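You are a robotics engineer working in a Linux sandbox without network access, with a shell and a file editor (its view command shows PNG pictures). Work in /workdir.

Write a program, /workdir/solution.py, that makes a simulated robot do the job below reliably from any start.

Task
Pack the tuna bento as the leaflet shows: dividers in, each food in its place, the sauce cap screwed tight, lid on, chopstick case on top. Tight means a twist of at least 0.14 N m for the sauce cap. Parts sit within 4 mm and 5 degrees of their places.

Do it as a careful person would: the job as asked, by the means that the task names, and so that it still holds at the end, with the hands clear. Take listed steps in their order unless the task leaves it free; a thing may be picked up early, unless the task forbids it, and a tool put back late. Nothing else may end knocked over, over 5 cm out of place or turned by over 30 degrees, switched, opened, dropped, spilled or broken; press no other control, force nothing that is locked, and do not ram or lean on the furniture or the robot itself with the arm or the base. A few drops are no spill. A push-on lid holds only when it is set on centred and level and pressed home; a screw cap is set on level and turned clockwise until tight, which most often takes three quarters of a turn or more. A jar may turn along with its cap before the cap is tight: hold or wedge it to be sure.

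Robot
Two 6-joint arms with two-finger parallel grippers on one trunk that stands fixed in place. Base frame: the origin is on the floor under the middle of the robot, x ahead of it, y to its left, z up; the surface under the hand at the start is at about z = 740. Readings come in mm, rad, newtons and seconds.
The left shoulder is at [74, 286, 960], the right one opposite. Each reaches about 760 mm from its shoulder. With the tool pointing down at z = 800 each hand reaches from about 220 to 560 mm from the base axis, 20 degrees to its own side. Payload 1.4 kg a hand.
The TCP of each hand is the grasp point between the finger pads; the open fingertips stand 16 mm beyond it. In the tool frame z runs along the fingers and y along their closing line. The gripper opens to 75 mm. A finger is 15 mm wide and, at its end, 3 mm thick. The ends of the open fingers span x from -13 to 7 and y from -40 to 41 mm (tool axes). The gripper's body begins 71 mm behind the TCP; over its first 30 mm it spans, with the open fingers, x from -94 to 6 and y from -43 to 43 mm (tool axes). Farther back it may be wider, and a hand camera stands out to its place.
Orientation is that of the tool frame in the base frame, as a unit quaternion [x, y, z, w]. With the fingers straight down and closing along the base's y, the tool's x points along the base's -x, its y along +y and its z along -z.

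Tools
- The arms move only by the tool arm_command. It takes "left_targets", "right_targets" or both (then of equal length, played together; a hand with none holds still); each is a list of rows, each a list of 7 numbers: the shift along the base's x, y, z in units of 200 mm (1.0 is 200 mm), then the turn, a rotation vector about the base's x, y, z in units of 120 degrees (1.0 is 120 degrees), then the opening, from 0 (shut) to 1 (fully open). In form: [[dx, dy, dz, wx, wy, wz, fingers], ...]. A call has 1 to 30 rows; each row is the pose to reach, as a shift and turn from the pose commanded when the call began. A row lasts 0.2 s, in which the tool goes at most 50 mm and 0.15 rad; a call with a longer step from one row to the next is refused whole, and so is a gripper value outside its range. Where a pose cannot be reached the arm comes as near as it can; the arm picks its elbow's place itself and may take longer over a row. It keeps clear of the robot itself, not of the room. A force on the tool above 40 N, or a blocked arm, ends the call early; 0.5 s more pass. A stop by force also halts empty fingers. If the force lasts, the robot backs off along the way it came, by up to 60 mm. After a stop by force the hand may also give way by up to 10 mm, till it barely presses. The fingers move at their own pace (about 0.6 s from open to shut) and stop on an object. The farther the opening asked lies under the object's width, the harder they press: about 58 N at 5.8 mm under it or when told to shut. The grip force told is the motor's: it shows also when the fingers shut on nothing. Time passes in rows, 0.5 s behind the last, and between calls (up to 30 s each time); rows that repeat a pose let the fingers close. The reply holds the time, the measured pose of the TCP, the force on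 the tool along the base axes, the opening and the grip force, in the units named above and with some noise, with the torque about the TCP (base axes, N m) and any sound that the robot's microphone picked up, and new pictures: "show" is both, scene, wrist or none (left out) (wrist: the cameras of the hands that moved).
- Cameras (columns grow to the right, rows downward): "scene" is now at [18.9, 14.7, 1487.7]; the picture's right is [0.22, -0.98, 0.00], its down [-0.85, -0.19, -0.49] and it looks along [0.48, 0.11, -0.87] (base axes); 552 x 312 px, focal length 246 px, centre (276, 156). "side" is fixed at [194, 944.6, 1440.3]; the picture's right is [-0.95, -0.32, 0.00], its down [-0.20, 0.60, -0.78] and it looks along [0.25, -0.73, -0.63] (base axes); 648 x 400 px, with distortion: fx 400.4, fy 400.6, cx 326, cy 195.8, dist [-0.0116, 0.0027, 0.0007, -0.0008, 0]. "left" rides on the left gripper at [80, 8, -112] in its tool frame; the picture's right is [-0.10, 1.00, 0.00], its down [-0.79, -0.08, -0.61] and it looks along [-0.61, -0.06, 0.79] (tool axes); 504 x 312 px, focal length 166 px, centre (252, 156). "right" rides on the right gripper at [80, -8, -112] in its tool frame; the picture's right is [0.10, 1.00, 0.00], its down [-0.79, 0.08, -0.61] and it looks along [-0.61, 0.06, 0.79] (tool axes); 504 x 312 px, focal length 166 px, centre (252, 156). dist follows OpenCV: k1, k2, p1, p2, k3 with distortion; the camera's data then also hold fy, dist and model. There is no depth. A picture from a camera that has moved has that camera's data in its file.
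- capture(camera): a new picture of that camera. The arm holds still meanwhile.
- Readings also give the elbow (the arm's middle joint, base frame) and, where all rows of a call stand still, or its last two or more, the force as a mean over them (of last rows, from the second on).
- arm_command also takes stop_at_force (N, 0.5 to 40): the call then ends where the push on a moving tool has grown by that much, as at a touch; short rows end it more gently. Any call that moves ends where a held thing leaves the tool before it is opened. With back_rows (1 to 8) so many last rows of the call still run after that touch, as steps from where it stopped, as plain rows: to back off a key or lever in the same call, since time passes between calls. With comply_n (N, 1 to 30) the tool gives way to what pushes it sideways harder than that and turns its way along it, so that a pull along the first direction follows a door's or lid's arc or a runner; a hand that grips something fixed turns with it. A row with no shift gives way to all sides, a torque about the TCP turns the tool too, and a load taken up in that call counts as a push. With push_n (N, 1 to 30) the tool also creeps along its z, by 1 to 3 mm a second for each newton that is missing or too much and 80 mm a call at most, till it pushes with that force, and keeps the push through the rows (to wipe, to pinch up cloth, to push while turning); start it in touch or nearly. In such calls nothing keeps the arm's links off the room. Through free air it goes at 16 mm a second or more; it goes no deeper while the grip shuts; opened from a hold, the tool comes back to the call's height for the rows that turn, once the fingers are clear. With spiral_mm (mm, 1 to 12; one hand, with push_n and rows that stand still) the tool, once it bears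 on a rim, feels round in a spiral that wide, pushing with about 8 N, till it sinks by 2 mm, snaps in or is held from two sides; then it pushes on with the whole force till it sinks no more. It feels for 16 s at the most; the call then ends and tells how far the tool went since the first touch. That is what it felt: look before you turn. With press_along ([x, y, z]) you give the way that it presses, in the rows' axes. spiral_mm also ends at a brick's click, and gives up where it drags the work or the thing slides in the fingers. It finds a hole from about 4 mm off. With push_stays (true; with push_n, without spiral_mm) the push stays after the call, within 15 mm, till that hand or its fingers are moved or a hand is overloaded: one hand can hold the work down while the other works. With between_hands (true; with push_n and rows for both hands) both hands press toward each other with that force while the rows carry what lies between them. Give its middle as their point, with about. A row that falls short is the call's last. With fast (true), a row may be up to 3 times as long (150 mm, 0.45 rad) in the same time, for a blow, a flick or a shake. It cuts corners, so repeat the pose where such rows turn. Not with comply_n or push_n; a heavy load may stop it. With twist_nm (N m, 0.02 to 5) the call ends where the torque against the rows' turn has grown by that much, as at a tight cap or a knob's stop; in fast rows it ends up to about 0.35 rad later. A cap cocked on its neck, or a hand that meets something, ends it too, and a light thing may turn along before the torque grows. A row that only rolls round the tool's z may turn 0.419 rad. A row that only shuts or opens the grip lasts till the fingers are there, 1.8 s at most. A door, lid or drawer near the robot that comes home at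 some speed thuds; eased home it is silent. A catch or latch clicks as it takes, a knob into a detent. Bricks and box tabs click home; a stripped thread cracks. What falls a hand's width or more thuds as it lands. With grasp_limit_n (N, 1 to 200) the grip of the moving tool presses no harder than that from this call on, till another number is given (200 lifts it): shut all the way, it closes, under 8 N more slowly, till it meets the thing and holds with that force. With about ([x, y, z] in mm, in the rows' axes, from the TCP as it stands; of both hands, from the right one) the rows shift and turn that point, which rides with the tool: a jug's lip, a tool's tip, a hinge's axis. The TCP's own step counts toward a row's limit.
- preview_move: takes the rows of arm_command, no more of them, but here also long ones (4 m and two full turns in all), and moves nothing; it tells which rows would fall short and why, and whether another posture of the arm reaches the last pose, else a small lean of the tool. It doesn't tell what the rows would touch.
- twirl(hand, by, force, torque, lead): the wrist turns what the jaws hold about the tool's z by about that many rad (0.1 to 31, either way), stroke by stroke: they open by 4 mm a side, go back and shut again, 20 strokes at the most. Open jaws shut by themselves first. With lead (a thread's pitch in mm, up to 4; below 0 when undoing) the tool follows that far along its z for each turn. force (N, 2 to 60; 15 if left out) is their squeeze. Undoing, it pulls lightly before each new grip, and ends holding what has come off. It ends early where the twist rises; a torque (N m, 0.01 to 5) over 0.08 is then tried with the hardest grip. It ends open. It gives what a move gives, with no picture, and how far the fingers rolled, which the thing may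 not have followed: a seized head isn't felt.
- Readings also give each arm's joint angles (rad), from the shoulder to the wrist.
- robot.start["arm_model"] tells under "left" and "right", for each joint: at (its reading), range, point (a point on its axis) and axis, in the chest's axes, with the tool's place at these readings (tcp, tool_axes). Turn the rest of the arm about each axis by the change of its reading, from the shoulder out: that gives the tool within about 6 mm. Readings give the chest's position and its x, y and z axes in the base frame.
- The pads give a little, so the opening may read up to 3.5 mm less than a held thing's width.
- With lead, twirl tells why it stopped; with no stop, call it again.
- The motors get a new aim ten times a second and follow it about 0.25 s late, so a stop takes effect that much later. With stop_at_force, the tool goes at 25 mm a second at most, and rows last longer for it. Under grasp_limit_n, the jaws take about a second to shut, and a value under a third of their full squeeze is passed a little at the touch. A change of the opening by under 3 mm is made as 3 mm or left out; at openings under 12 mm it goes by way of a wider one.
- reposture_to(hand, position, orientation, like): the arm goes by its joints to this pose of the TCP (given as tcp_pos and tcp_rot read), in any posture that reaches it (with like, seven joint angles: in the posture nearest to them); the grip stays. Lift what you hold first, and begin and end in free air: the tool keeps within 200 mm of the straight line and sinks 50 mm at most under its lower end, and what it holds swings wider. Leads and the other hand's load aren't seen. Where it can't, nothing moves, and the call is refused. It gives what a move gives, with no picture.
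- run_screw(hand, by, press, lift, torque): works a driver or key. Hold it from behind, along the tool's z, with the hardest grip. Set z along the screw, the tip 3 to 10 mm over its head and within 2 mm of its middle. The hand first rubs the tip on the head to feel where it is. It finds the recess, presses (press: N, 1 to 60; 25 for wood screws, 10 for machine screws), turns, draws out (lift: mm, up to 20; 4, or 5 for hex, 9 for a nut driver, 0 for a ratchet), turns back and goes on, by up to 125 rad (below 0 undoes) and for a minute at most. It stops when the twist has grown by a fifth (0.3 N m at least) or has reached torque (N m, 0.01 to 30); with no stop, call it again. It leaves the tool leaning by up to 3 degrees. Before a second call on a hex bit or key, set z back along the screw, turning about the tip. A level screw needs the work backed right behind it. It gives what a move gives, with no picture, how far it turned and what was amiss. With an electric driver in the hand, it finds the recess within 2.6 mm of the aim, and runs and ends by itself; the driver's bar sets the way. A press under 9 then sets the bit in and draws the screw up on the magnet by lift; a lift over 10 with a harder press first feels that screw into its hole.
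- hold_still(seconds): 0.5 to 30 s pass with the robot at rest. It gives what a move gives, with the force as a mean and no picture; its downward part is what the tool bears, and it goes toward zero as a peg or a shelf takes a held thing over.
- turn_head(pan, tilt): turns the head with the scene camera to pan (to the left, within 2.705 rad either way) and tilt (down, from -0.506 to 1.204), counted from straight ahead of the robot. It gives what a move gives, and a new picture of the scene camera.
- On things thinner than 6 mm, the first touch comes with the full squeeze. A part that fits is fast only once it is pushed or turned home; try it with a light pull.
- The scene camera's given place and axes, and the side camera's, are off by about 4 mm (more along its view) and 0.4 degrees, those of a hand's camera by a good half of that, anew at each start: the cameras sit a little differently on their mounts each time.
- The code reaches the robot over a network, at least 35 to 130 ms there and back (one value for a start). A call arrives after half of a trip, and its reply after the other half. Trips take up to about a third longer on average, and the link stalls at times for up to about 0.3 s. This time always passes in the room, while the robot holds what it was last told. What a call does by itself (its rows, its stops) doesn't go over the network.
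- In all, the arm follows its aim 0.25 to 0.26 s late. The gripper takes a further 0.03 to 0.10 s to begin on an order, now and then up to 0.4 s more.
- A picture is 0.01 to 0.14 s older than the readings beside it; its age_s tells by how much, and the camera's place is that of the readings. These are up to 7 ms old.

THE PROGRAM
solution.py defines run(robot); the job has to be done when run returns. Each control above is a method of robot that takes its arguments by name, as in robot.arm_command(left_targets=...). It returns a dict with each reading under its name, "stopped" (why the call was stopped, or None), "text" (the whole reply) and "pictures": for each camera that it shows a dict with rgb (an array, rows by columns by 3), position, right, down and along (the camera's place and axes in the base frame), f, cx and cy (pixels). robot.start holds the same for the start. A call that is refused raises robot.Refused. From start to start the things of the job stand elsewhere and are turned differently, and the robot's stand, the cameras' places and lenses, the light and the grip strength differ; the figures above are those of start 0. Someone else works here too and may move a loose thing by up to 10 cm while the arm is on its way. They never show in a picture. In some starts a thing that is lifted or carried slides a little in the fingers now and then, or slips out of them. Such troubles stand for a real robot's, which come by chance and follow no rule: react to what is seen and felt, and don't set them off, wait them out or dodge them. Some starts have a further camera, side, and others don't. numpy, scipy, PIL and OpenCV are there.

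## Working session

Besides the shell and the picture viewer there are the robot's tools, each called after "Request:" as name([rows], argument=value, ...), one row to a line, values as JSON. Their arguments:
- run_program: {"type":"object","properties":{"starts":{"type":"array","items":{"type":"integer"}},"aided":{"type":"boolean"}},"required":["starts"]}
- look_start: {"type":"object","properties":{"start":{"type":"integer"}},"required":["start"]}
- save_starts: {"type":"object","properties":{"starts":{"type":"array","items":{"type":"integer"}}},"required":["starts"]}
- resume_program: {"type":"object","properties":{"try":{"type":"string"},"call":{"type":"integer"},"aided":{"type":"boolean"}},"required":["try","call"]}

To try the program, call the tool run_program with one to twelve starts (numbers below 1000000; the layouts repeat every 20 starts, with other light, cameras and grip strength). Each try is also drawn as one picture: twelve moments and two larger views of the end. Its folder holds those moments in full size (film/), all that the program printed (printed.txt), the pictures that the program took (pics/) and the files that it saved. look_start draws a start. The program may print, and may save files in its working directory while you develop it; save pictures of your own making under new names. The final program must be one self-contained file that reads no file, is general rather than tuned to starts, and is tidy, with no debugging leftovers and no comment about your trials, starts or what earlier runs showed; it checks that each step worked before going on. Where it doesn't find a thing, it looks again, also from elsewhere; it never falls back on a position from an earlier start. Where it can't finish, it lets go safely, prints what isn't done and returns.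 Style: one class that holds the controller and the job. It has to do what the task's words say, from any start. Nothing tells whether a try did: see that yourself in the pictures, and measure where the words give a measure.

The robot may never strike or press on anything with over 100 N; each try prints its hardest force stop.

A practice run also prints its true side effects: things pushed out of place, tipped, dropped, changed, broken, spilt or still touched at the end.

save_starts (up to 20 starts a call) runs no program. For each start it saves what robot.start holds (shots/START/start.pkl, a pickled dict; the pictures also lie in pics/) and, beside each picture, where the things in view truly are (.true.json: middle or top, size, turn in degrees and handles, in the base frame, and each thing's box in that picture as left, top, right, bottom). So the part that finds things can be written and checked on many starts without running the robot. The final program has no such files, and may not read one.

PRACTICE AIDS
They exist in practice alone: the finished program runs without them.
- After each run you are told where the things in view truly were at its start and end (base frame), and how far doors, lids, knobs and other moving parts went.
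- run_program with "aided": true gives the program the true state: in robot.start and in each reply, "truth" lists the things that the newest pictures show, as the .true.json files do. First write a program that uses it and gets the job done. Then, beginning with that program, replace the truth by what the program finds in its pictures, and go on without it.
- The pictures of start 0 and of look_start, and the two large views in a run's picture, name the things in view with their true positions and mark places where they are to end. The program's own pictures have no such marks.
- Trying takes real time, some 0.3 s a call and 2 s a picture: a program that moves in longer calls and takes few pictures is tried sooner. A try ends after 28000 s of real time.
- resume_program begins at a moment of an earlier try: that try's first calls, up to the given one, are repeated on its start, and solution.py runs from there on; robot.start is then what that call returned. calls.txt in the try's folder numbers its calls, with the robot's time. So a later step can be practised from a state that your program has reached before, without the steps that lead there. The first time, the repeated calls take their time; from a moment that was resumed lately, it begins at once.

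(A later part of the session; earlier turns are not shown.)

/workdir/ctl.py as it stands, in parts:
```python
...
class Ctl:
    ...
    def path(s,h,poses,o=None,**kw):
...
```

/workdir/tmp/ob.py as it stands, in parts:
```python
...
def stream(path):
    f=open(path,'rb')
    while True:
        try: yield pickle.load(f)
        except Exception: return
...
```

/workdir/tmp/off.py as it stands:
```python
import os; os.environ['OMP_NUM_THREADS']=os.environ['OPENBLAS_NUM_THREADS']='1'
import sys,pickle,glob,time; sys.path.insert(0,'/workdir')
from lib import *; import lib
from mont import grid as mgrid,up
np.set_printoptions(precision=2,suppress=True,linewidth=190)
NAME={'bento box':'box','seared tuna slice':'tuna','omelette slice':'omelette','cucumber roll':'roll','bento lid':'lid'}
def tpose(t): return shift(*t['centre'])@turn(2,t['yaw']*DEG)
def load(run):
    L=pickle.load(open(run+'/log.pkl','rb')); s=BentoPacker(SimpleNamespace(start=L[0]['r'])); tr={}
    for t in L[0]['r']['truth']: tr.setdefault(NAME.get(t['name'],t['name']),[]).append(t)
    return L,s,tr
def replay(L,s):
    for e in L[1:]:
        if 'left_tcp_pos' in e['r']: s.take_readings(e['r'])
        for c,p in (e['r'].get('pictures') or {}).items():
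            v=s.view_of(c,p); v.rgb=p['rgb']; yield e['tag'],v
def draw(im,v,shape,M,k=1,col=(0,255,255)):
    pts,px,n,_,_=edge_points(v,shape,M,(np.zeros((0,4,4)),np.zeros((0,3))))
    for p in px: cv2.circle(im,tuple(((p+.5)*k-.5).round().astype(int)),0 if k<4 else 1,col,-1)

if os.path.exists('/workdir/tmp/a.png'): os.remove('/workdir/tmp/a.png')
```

View /workdir/tmp/a.png

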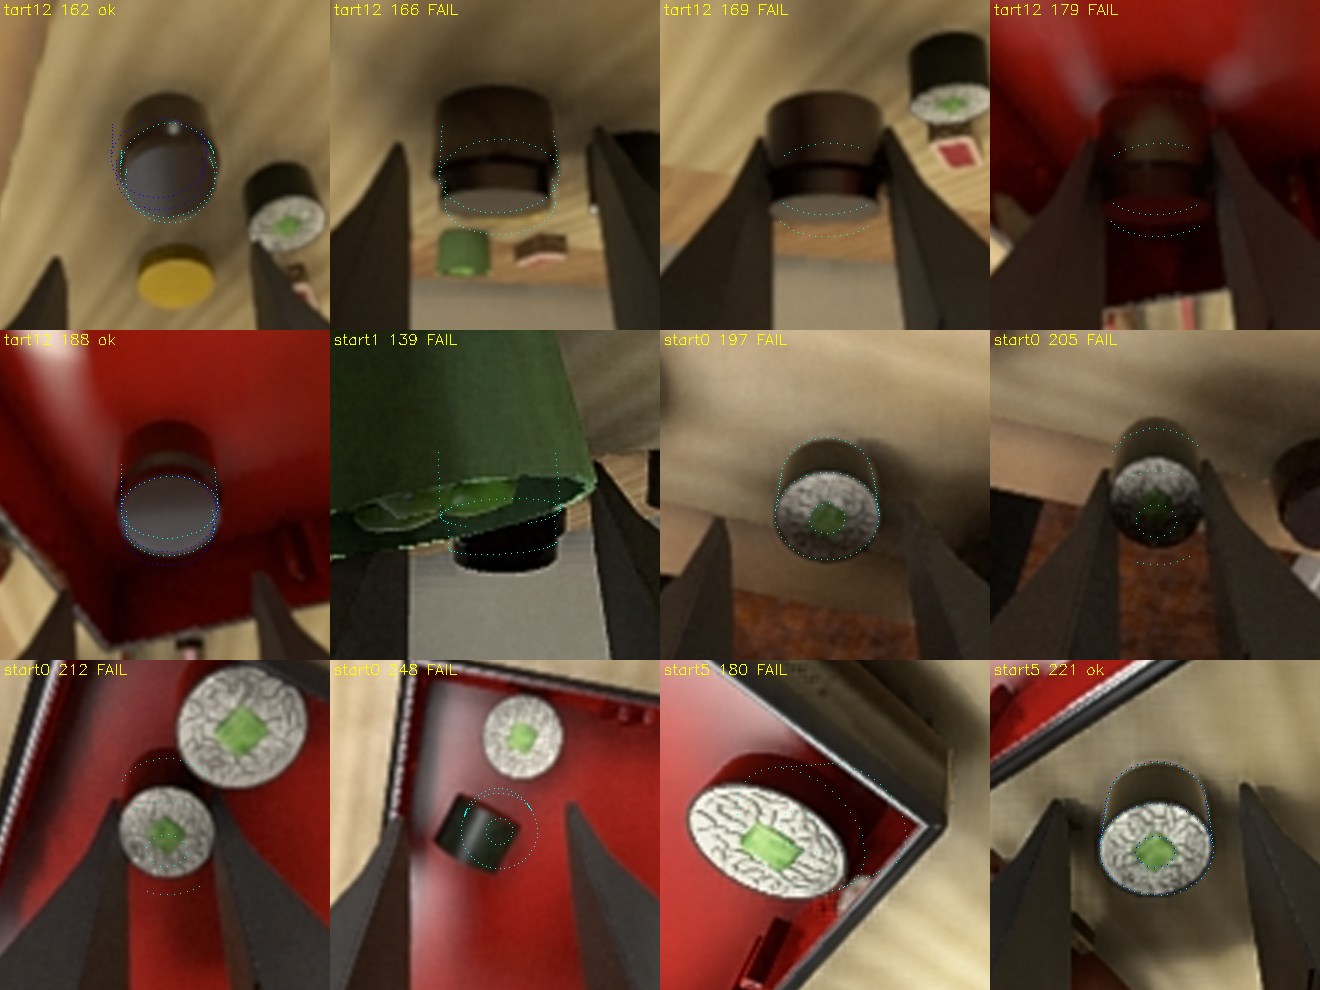

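```bash
cd /workdir; grep -n -B6 -A2 "stopped" runs/027_start12/log.txt | sed 's/  */ /g' | cut -c1-250 | tail -14; python - <<'E'
import sys; sys.path.insert(0,'tmp')
from ob import *
print([(n,r['t'],r['left_width'],r['left_grip_force']) for n,name,kw,r in stream(f'runs/027_start5/calls.pkl') if n in(222,239)])
C=list(stream('runs/027_start12/calls.pkl'))
for i,(n,name,kw,r) in enumerate(C):
    if r.get('stopped'):
        for n,name,kw,r in C[i-4:i+1]:
            if 'left_tcp_pos' in r: print(n,name,len(kw.get('left_targets',[])),r['left_tcp_pos'],r['left_ft_force'],r['left_width'])
E
```

```text
115:placing a pot: the left hand was stopped on its way
116-[439] t=688 setback 3
117-Traceback (most recent call last):
--
122- fit(thing, goal)
123- ~~~^^^^^^^^^^^^^
124- File "solution.py", line 1685, in lay_in
125- self.approach('left', self.over('left', goal, 'box', -0.5), 15)
126- ~~~~~~~~~~~~~^^^^^^^^^^^^^^^^^^^^^^^^^^^^^^^^^^^^^^^^^^^^^^^^^^
127- File "solution.py", line 1555, in approach
128: raise RuntimeError(f'the {hand} hand was stopped on its way')
129:RuntimeError: the left hand was stopped on its way
130-
131-During handling of the above exception, another exception occurred:
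[(222, 441.4, 25.0, 6.9), (239, 466.3, 25.2, 6.1)]
335 arm_command 3 [440.3, 299.0, 794.7] [-10.6, 2.8, 30.0] 50.0
336 arm_command 3 [440.2, 298.6, 794.3] [-10.4, 2.3, 31.9] 50.0
337 arm_command 3 [440.1, 298.8, 794.0] [-12.6, 2.6, 34.0] 50.0
338 arm_command 3 [440.1, 298.5, 793.8] [-12.9, 3.0, 35.4] 50.0
339 arm_command 3 [443.1, 299.7, 802.0] [0.6, -0.1, 2.4] 50.4
393 arm_command 3 [450.2, 318.0, 793.0] [-1.1, -0.1, 12.1] 32.5
394 arm_command 3 [450.5, 317.1, 792.7] [-0.9, 1.2, 14.7] 32.5
395 arm_command 3 [450.7, 317.1, 792.3] [-2.6, 1.8, 16.9] 32.5
396 arm_command 3 [455.7, 319.4, 775.9] [0.0, 0.2, -0.5] 21.6
```

```bash
cd /workdir; sed -n 95,114p runs/027_start12/log.txt | sed 's/  */ /g' | cut -c1-250; python - <<'E'
import sys; sys.path.insert(0,'tmp')
from ob import *
for n,name,kw,r in stream('runs/027_start12/calls.pkl'):
    if (325<n<335 or 430<n) and 'left_tcp_pos' in r: print(n,name,len(kw.get('left_targets',[])),r['left_tcp_pos'],r['left_ft_force'],r['left_width'],(r['stopped'] or '')[:60])
E
grep -v "^[0-9]* *capture" runs/027_start12/calls.txt | sed -n '335,342p' | cut -c1-200
```

```text
[392] t=628 see pot left FAILED 0.16 0.22
[392] t=628 see pot left FAILED 0.24 0.27
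[396] t=633.2 arm_command {'stopped': 'stopped in row 3 (left hand): the force on the tool passed its limit at 74 N (the readings are from after the stop); the commanded pose is now the measured one'}
placing a pot: the pot slipped out of the fingers
[396] t=633 setback 2
[398] t=636 look for pot [440.4 313.4 764.5] 30
[402] t=644 OFF pot [ -0.4 -13.2 3.5] yaw 0.0 tilt 3.4 
[402] t=644 PICK pot left [426.3 309. 778.7] tilt 4 tool tilt 4 askew 0 open 44/36 cost 0.5/0.6 -> [439.3 311. 775.1] yaw 26 tilt 0
[408] t=654 see pot box FAILED 0.79 0.29
[409] t=656 grasp miss [ 1.4 0.9 -1.5 -0.2 1.3 -0.5] width 34.2 force 13.4
[411] t=658 see pot left FAILED 0.63 0.25
[411] t=658 see pot left FAILED 0.69 0.24
[413] t=661 see pot left FAILED 0.61 0.22
[413] t=661 see pot left FAILED 0.69 0.27
[418] t=666 see pot left FAILED 0.66 0.25
[418] t=666 see pot left FAILED 0.69 0.23
[420] t=668 see pot left FAILED 0.50 0.27
[420] t=668 see pot left FAILED 0.53 0.23
[425] t=673 see pot left FAILED 0.51 0.28
[439] t=688 see pot left FAILED 0.71 0.10
327 arm_command 3 [442.7, 298.5, 801.0] [-3.1, 0.9, 15.4] 50.2 
328 arm_command 3 [442.6, 298.4, 800.6] [-5.0, 0.7, 17.1] 50.2 
329 arm_command 3 [442.4, 299.1, 800.1] [-6.4, -0.4, 21.5] 50.2 
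330 arm_command 3 [442.4, 299.0, 799.4] [-9.8, 1.3, 25.7] 50.2 
331 arm_command 3 [441.2, 299.6, 797.2] [-8.1, 2.2, 26.4] 50.0 
332 arm_command 3 [440.6, 299.7, 795.6] [-8.5, 2.3, 27.5] 50.0 
334 arm_command 3 [440.5, 299.4, 795.2] [-9.0, 2.8, 28.9] 50.0 
431 arm_command 3 [441.3, 312.5, 786.1] [-5.9, -1.5, 4.4] 34.2 
433 arm_command 3 [441.3, 314.4, 784.2] [-8.1, -3.9, 5.3] 34.2 
434 arm_command 3 [441.5, 314.9, 784.3] [-7.5, -4.8, 5.9] 34.2 
435 arm_command 3 [441.6, 315.6, 784.2] [-8.0, -4.3, 5.3] 34.2 
436 arm_command 3 [441.7, 316.0, 783.9] [-8.6, -4.2, 8.0] 34.2 
437 arm_command 3 [442.0, 316.3, 782.0] [-7.2, -3.8, 7.7] 34.2 
438 arm_command 3 [442.2, 316.6, 781.5] [4.0, -0.9, 8.0] 34.4 
335 549.7 s arm_command
336 550.9 s arm_command
337 552.1 s arm_command
338 553.4 s arm_command
339 555.1 s arm_command
340 555.2 s capture
341 556.1 s reposture_to
342 560.1 s arm_command
```

```bash
cd /workdir; ls; wc -l src/*.py; cat build.sh; cat lg.sh
```

```text
__pycache__
build.sh
ctl.py
dev.py
exp
geo.py
harness.py
kin.py
lg.sh
lib.py
mock.py
mont.py
pics
runs
shots
solution.py
src
src_ctx4
src_ctx5
src_ctx6
start0
summ.py
tmp
up.py
    75 src/00_head.py
   100 src/05_arm.py
   149 src/10_shapes.py
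   213 src/15_vision.py
    48 src/16_room.py
    67 src/17_match.py
    74 src/18_grips.py
   159 src/20_class.py
   119 src/25_track.py
   210 src/27_find.py
   131 src/30_plan.py
   307 src/35_hands.py
   300 src/40_job.py
  1952 total
#!/bin/bash
# ./build.sh            -> final solution.py ; ./build.sh exp/NAME.py -> solution.py with dev harness
cd /workdir; cat src/[0-8]*.py > lib.py
if [ -z "$1" ]; then cat lib.py src/90_run.py > solution.py
elif [ "$1" != lib ]; then (echo "import os; os.environ['OMP_NUM_THREADS']=os.environ['OPENBLAS_NUM_THREADS']='1'"; cat lib.py harness.py "$1") > solution.py; fi
#!/bin/bash
# lg.sh RUN_START PHASE [lines] : log from that phase on
r=runs/${1/_/_start}; echo "--- $1"; sed -n "/===== $2/,\$p" $r/log.txt | grep -v '^  \|^Trace\|^$\|^During\|state saved' | sed 's/ t=[0-9.]*//; s/  */ /g' | cut -c1-230 | head -${3:-60}
```

```bash
cd /workdir; cat src/00_head.py src/05_arm.py src/10_shapes.py
```

```text
"""Packs the tuna bento as its leaflet shows.

The left arm assembles; the right arm hands it the things that lie beyond its reach.  The arms' readings
are a few degrees off, so one Kalman filter estimates their errors together with the places of all things,
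from the edges of known shapes in the hand cameras' pictures.  Lengths are in mm, angles in rad.
"""
from contextlib import suppress
from itertools import islice
from types import SimpleNamespace

import cv2
import numpy as np
from numpy.linalg import inv, norm
from scipy.spatial.transform import Rotation

DEG = np.pi / 180
TABLE_Z, BOARD_Z = 740.0, 750.0
BOARD_HALF = np.array([162.0, 435.5, 5])


# ---------------------------------------------------------------- rigid poses (4 x 4, any leading axes)

def shift(x=0.0, y=0.0, z=0.0):
    out = np.zeros(np.broadcast(x, y, z).shape + (4, 4)) + np.eye(4)
    out[..., 0, 3], out[..., 1, 3], out[..., 2, 3] = x, y, z
    return out


def turn(axis, angle):
    a, b = (axis + 1) % 3, (axis + 2) % 3
    out = np.zeros(np.shape(angle) + (4, 4)) + np.eye(4)
    out[..., a, a] = out[..., b, b] = np.cos(angle)
    out[..., b, a], out[..., a, b] = np.sin(angle), -np.sin(angle)
    return out


def twist(step):
    """The pose for a shift and a rotation vector."""
    step = np.array(step, float)
    out = shift(step[..., 0], step[..., 1], step[..., 2])
    spin = Rotation.from_rotvec(step[..., 3:].reshape(-1, 3))
    out[..., :3, :3] = spin.as_matrix().reshape(step.shape[:-1] + (3, 3))
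    return out


def untwist(pose):
    spin = Rotation.from_matrix(pose[..., :3, :3].reshape(-1, 3, 3)).as_rotvec()
    return np.concatenate([pose[..., :3, 3], spin.reshape(pose.shape[:-2] + (3,))], -1)


def carry(pose, points):
    return points @ np.swapaxes(pose[..., :3, :3], -1, -2) + pose[..., None, :3, 3]


def unit(vectors):
    return vectors / (norm(vectors, axis=-1, keepdims=True) + 1e-9)


def yaw_of(pose):
    return np.arctan2(pose[..., 1, 0] - pose[..., 0, 1], pose[..., 0, 0] + pose[..., 1, 1])


def tilt_of(pose):
    return np.arccos(np.clip(pose[..., 2, 2], -1, 1))


def wrap(angle, period=2 * np.pi):
    return (angle + period / 2) % period - period / 2


def grid(*axes):
    """All combinations of the axes' values, one flat array for each axis."""
    return [values.ravel() for values in np.meshgrid(*axes, indexing='ij')]


# ---------------------------------------------------------------- the arm

SIDE = {'left': 1, 'right': -1}
JOINT_LOW = np.array([-2.0, -1.3, 0.45, -1.47, -1.4, -1.99])
JOINT_HIGH = np.array([2.0, 1.9, 2.9, 1.49, 1.4, 1.99])
FLIP = np.diag([-1.0, 1, -1, 1])
CAMERA_MOUNT = {'left': twist([79.5, 8.0, -111.5, -0.4964, -0.5476, 1.6019]),
                'right': twist([79.5, -7.7, -112.0, -0.5334, -0.4840, 1.4158])}


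def links(hand, q):
    """Poses of shoulder, elbow, pitch joint, wrist and tool."""
    q = np.moveaxis(np.asarray(q), -1, 0)
    shoulder = shift(60, 300 * SIDE[hand], 960) @ turn(2, q[0]) @ shift(20)
    elbow = shoulder @ turn(1, q[1]) @ shift(z=264)
    pitch = elbow @ turn(1, q[2] - np.pi / 2) @ shift(245, 0, 60)
    wrist = pitch @ turn(1, q[3] - np.pi / 2) @ shift(z=-74)
    tool = wrist @ turn(0, q[4]) @ turn(2, q[5]) @ FLIP @ shift(44, 0, 166.3)
    return shoulder, elbow, pitch, wrist, tool


def forward(hand, q):
    return links(hand, q)[-1]


def inverse(hand, tool):
    """Joint angles for a tool pose; one that is too far gives an elbow angle below its range."""
    wrist = shift(-60, -300 * SIDE[hand], -960) @ tool @ shift(-44, 0, -166.3) @ FLIP
    pan = np.arctan2(wrist[..., 1, 3], wrist[..., 0, 3])
    m = turn(2, -pan) @ wrist
    pitch = np.arctan2(m[..., 0, 2], m[..., 2, 2])
    out, up = m[..., 0, 3] - 20 + 74 * np.sin(pitch), m[..., 2, 3] + 74 * np.cos(pitch)
    span, upper, fore = np.hypot(out, up), 264.0, np.hypot(245, 60)
    lift = np.arctan2(out, up) - np.arccos(np.clip((upper**2 + span**2 - fore**2) / (2 * upper * span), -1, 1))
    bend = np.arccos(np.clip((span**2 - upper**2 - fore**2) / (2 * upper * fore), -1, 1)) + np.arctan2(60, 245)
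    return np.stack([pan, lift, bend, pitch + np.pi - lift - bend, -np.arcsin(np.clip(m[..., 1, 2], -1, 1)),
                     np.arctan2(m[..., 1, 0], m[..., 1, 1])], -1)


def joint_margin(q):
    return np.minimum(q - JOINT_LOW, JOINT_HIGH - q).min(-1)


def gravity_load(hand, q):
    """Torque of the arm's own weight on each joint, N m."""
    shoulder, elbow, pitch, _, tool = links(hand, q)
    base = inv(shoulder)
    elbow, pitch, gripper = base @ elbow, base @ pitch, base @ tool @ shift(-34, 0, -116)
    at_pitch = 0.0108 * (gripper - pitch)[..., 0, 3]
    at_elbow = at_pitch + 0.02 * (pitch - elbow)[..., 0, 3]
    none = 0 * at_pitch
    return np.stack([none, at_elbow + 0.032 * elbow[..., 0, 3], at_elbow, at_pitch,
                     -0.0108 * gripper[..., 1, 3], none], -1)


def friction_lag(hand, q):
    """How far each joint comes to rest behind its command."""
    return (np.array([5.5, 6, 6, 10, 14.5, 13]) + np.array([0, 2, 1.3, 0, 0, 0]) * abs(gravity_load(hand, q))) / 1e3


# An arm's errors, six numbers each: joint offset, sag per N m, play, wander, camera mount, arm base.
ERROR_MEAN = DEG * np.array([[0] * 6, [0, 0.03, 0, 0.4, 0.05, 0], [0.16, 0.07, 0.04, 0.04, 0.09, 0.08],
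                             [0] * 6, [0] * 6, [0] * 6]).ravel()
ERROR_SPREAD = np.r_[DEG * np.array([1.2, 1.8, 1.8, 2.8, 2.2, 2.5, 0, 0.08, 0.15, 0.3, 0.4, 0]),
                     DEG * np.array([0.05] * 6 + [0.1, 0.12, 0.14, 0.2, 0.2, 0.2]),
                     [1.6, 1.3, 2.0], [0.25 * DEG] * 3, [2.5, 2.5, 2.0], [0.35 * DEG] * 3]
WANDER = slice(18, 24)


def true_tool(hand, q, slack, errors):
    """The tool's pose at these readings; slack tells at which end of its play each joint stands."""
    offset, sag, play, wander, _, base = np.moveaxis(errors.reshape(errors.shape[:-1] + (6, 6)), -2, 0)
    load = gravity_load(hand, q)
    droop = sag * load + np.array([0, 0, 0, 0.08, 0.08, 0]) * DEG * np.tanh(load / 0.08)
    foot = shift(60, 300 * SIDE[hand], 900)
    return foot @ twist(base) @ inv(foot) @ forward(hand, q + offset + droop - play * slack + wander)


def true_mount(hand, errors):
    return CAMERA_MOUNT[hand] @ twist(errors[..., 24:30])


def finger_points(opening, step):
    """Points on the edges of both fingers, in the tool's frame."""
    height = np.r_[np.arange(0, 48, step), 48, 60, 73, 87]
    front = np.interp(height, [0, 8, 16, 29, 43, 87], [-8, -11, -14, -22, -35, -78])
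    rear = np.interp(height, [0, 8, 16], [4, 6, 7])
    thick = np.interp(height, [0, 12, 43, 87], [3, 3.7, 10, 21])
    half = opening / 2 + 0 * height
    lines = [(front, half), (front, half + 3), ((front + rear) / 2, half + thick), (rear, half + thick), (rear, half)]
    one = np.vstack([np.c_[x, y, 16 - height] for x, y in lines])
    return np.stack([one, one * [1, -1, 1]])


BODY_POINTS = np.vstack([np.c_[tuple(grid(np.linspace(-94, 6, 6), np.linspace(-46, 46, 5), [-71, -101]))],
                         np.c_[tuple(grid([-84, -44, -4], [-40, 0, 40], [-140, -180, -220]))],
                         np.c_[tuple(grid([30, 55, 75], [-22, 0, 22], [-104, -150]))],
                         [(x, y, z) for x, z in ((92, -105), (104, -120), (104, -150)) for y in (-22, 0, 22)]])


# ---------------------------------------------------------------- shapes

# Colour of each material as brightness, red over green and green over blue (see colour_features, times 100):
# means, spreads and the three correlations.
COLOURS = {
    'board': (0, 3.4, 7.6, 16, 0.7, 0.9, -0.4, -0.3, 0.6),
    'table': (-24, 8.3, 10.1, 18, 1.3, 1.2, -0.6, -0.35, 0.7),
    'floor': (-115, 17, 9, 25, 4, 2, -0.3, -0.2, 0.8),
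    'grey': (-45, 0, 0.5, 35, 1.3, 2, -0.2, -0.2, 0.6),
    'red': (-77, 52, 4, 28, 7, 1.2, -0.65, 0, 0.26),
    'black': (-130, 1.5, 6, 40, 2, 4, 0, -0.5, 0.4),
    'brown': (-115, 10, 6, 30, 4.5, 3, -0.7, -0.4, 0.3),
    'flesh': (-45, 28, -0.7, 22, 7, 1.3, -0.85, 0.4, -0.5),
    'fat': (15, 6, 3.3, 20, 1.8, 1.3, -0.5, -0.3, 0),
    'crust': (-75, 10, 11, 30, 2.8, 2.8, -0.7, -0.8, 0.7),
    'yellow': (-3, 5.5, 21, 26, 2.4, 3.5, -0.78, -0.2, 0.5),
    'white': (15, 0, 2, 22, 0.9, 1.5, -0.37, -0.59, -0.1),
    'green': (-41, -9.7, 19, 30, 4.6, 7, 0.3, -0.41, -0.9),
    'pink': (-10, 11, 0.7, 28, 2.1, 1.5, -0.57, -0.31, -0.16),
}
# Glossy materials mirror what is around them, and so may look like any of several others.
GLOSSY = {'lacquer': ('red', 'flesh', 'pink'), 'lacquer side': ('red', 'flesh', 'brown', 'floor', 'crust'),
          'black lacquer': ('black', 'grey'), 'rice': ('white', 'grey'),
          'glazed flesh': ('flesh', 'pink'), 'glazed fat': ('fat', 'white'),
          'seared': ('crust', 'brown', 'floor'), 'dark gloss': ('brown', 'floor'), 'glare': ('black', 'grey', 'white')}
MATERIALS = list(COLOURS) + list(GLOSSY) + ['sauce', 'mirror', 'lining']


def solid(rings, place=np.eye(4), traced=None, posts=True):
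    """Faces and edges of a stack of rounded rectangles.

    A ring is (half x, half y, corner radius, z, material up to the next ring).  traced names the rings
    whose edges are to be looked for (all, if left out), and posts says whether those between the rings are.
    """
    angle = (np.arange(4)[:, None] + np.linspace(0, 1, 7)).ravel() * np.pi / 2
    corner = np.repeat([[1, 1], [-1, 1], [-1, -1], [1, -1]], 7, 0)
    rim = np.c_[np.cos(angle), np.sin(angle)]
    nodes = np.array([carry(place, np.c_[corner * [x - r, y - r] + r * rim, np.full(28, z)])
                      for x, y, r, z, _ in rings])
    after = np.roll(nodes, -1, 1)
    faces = np.stack([nodes[:-1], after[:-1], after[1:], nodes[1:]], 2).reshape(-1, 4, 3)
    index = np.arange(len(faces)).reshape(-1, 28)
    area = norm(np.cross(faces[:, 2] - faces[:, 0], faces[:, 3] - faces[:, 1]), axis=1) / 2
    pairs = [(nodes[k, j], after[k, j], index[k - 1, j], index[k, j])
             for k in traced or range(1, len(rings) - 1) for j in range(28)]
    for k, band in enumerate(index if posts else []):
        wide = [j for j in range(28) if area[band[j]] > 1e-6]
        pairs += [(nodes[k, j], nodes[k + 1, j], band[before], band[j]) for before, j in zip(np.roll(wide, 1), wide)]
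    pairs = [pair for pair in pairs if area[list(pair[2:])].min() > 1e-6]
    return SimpleNamespace(faces=faces, area=area, ends=np.array([pair[:2] for pair in pairs]).reshape(-1, 2, 3),
                           sides=np.array([pair[2:] for pair in pairs], int).reshape(-1, 2),
                           material=np.repeat([MATERIALS.index(ring[4]) for ring in rings[:-1]], 28))


def block(x, y, r, z, material, place=np.eye(4), bevel=0.0):
    """A block of one material about its middle, by its half sizes."""
    wall = [(x, y, r, -z, material), (x, y, r, z - bevel, material)]
    top = [(x - bevel, y - bevel, max(r - bevel, 0), z, material)] if bevel else []
    return solid([(0, 0, 0, -z, material)] + wall + top + [(0, 0, 0, z, material)], place)


def disc(*profile):
    return solid([(r, r, r, z, material) for r, z, material in profile])


def shape(solids, half, period, boxes=None, count=360, lined=False, panes=()):
    """A thing's looks and bulk.  period is the turn about z after which it looks the same (0: any turn);
    boxes, as (middle, half sizes), stand for it where it hides or blocks something; panes block but don't hide.
    Behind the edges of a lined shape lies its own lining."""
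    start = np.cumsum([0] + [len(part.faces) for part in solids])
    faces, area, material = (np.concatenate([getattr(part, key) for part in solids])
                             for key in ('faces', 'area', 'material'))
    normal = unit(np.cross(faces[:, 2] - faces[:, 0], faces[:, 3] - faces[:, 1]))
    pick = np.searchsorted(np.cumsum(area), (np.arange(count) + 0.5) / count * area.sum())
    u, v = (np.arange(count) * np.array([[0.7549], [0.5698]]) % 1)[..., None]
    a, b, c, d = np.moveaxis(faces[pick], 1, 0)
    near, far = norm(b - a, axis=1, keepdims=True), norm(c - d, axis=1, keepdims=True)
    v = v * (near + far) / (near + np.sqrt(near**2 + v * (far**2 - near**2)) + 1e-9)
    return SimpleNamespace(
        half=np.array(half, float), period=period, lined=lined, small=max(half) < 50,
        boxes=np.array(boxes or [((0, 0, 0), half)], float), panes=np.array(panes, float),
        normal=normal, middle=faces.mean(1), material=material, ends=np.concatenate([part.ends for part in solids]),
        sides=np.concatenate([part.sides + first for part, first in zip(solids, start)]),
        points=(1 - v) * (a + u * (b - a)) + v * (d + u * (c - d)), face=pick, patch=area.sum() / count)


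def frame_boxes(x, y, wall, low, high):
    z, half = (low + high) / 2, (high - low) / 2
    return ([((0, side * (y - wall / 2), z), (x, wall / 2, half)) for side in (-1, 1)]
            + [((side * (x - wall / 2), 0, z), (wall / 2, y, half)) for side in (-1, 1)])


def cup(material):
    return shape([disc((0, -13, material), (16.3, -13, material), (17.5, 13, material), (0, 13, material))],
                 (17.5, 17.5, 13), 0)


def divider(x, y=0, top='lacquer'):
    return solid([(0, 0, 0, -17, top), (x, 2.5, 0, -17, 'lacquer side'), (x, 2.5, 0, 17, top), (0, 0, 0, 17, top)],
                 shift(y=y), traced=[2])


def lid():
    rings = [(118.6, 83.1, 0, -11), (118.6, 83.1, 0, -5), (123.5, 88, 0, -5), (123.5, 88, 0, -1), (113.7, 78.2, 0, -1)]
    frame = solid([ring + ('black lacquer',) for ring in rings], traced=[2, 3], posts=False)
    rails = [((0, y, 5), (44.5, 1.8, 6)) for y in (-14.7, 14.7)]
    return shape([frame] + [block(x, y, 0, z, 'black lacquer', shift(*middle)) for middle, (x, y, z) in rails],
                 (123.5, 88, 11), np.pi, frame_boxes(123.5, 88, 10, -8, -1) + rails, 900,
                 panes=[((0, 0, -6), (118, 83, 5))])


def rice_ball():
    end = [(0, 0, 0, 24), (7, 6, 5, 24), (12, 11, 8, 22), (14.7, 13.7, 9.5, 18), (15.5, 14.5, 10, 12),
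           (14.8, 13.8, 10, 5)]
    rings = [(x, y, r, -z) for x, y, r, z in end] + end[::-1]
    return shape([solid([ring + ('black' if k == 5 else 'rice',) for k, ring in enumerate(rings)],
                        turn(0, np.pi / 2))], (15.5, 24, 14.5), np.pi)


FLOOR_Z = -17.5
SHAPES = {
    'box': shape([solid([(123.5, 88, 3, -27.5, 'black'), (123.5, 88, 3, 27.5, 'black'), (119.4, 83.6, 0, 27.5, 'red'),
                         (119.4, 83.6, 0, -17.5, 'lining'), (0, 0, 0, -17.5, 'lining')], traced=[2], posts=False)],
                 (123.5, 88, 27.5), np.pi,
                 frame_boxes(123.5, 88, 4, -27.5, 27.5) + [((0, 0, -22.5), (123.5, 88, 5))], 900, True),
    'lid': lid(),
    'long divider': shape([divider(117.5)], (117.5, 2.5, 17), np.pi),
    'short divider': shape([divider(82)], (82, 2.5, 17), np.pi),
    'rack': shape([divider(x, y, 'lacquer side') for x, y in ((117.5, 38), (82, 0), (82, -38))], (117.5, 40, 17),
                  2 * np.pi, count=900),
    'tuna': shape([solid([(0, 0, 0, -8, 'seared'), (11, 22, 2, -8, 'seared'), (11, 22, 2, 8, 'glazed fat'),
                          (7.5, 18.5, 0.5, 8, 'glazed flesh'), (0, 0, 0, 8, 'glazed flesh')])], (11, 22, 8), np.pi),
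    'omelette': shape([block(13, 21, 5, 11, 'yellow', bevel=1.5)], (13, 21, 11), np.pi),
    'rice ball': rice_ball(),
    'roll': shape([disc((0, -12, 'green'), (5.5, -12, 'white'), (16, -12, 'black'), (16, 12, 'white'),
                        (5.5, 12, 'green'), (0, 12, 'green'))], (16, 16, 12), 0),
    'bean cup': cup('green'),
    'ginger cup': cup('pink'),
    'pot': shape([solid([(r, r, r, z, material) for r, z, material in (
        (0, -14.5, 'sauce'), (17.8, -14.5, 'mirror'), (17.8, 5, 'sauce'), (15.8, 5.5, 'sauce'), (15.8, 14.5, 'sauce'),
        (0, 14.5, 'sauce'))], traced=[2, 4])], (18, 18, 14.5), 0),
    'closed pot': shape([solid([(r, r, r, z, material) for r, z, material in (
        (0, -16.8, 'sauce'), (17.8, -16.8, 'mirror'), (17.8, 7.2, 'yellow'), (19.4, 7.2, 'yellow'),
        (19.4, 16.8, 'yellow'), (0, 16.8, 'yellow'))], traced=[1, 3, 4])], (19.4, 19.4, 16.8), 0),
    'cap': shape([block(19.4, 19.4, 19.4, 4.8, 'yellow')], (19.4, 19.4, 4.8), 0),
    'case': shape([block(100, 11, 2, 9, 'lacquer', bevel=1.5)], (100, 11, 9), np.pi),
}
```

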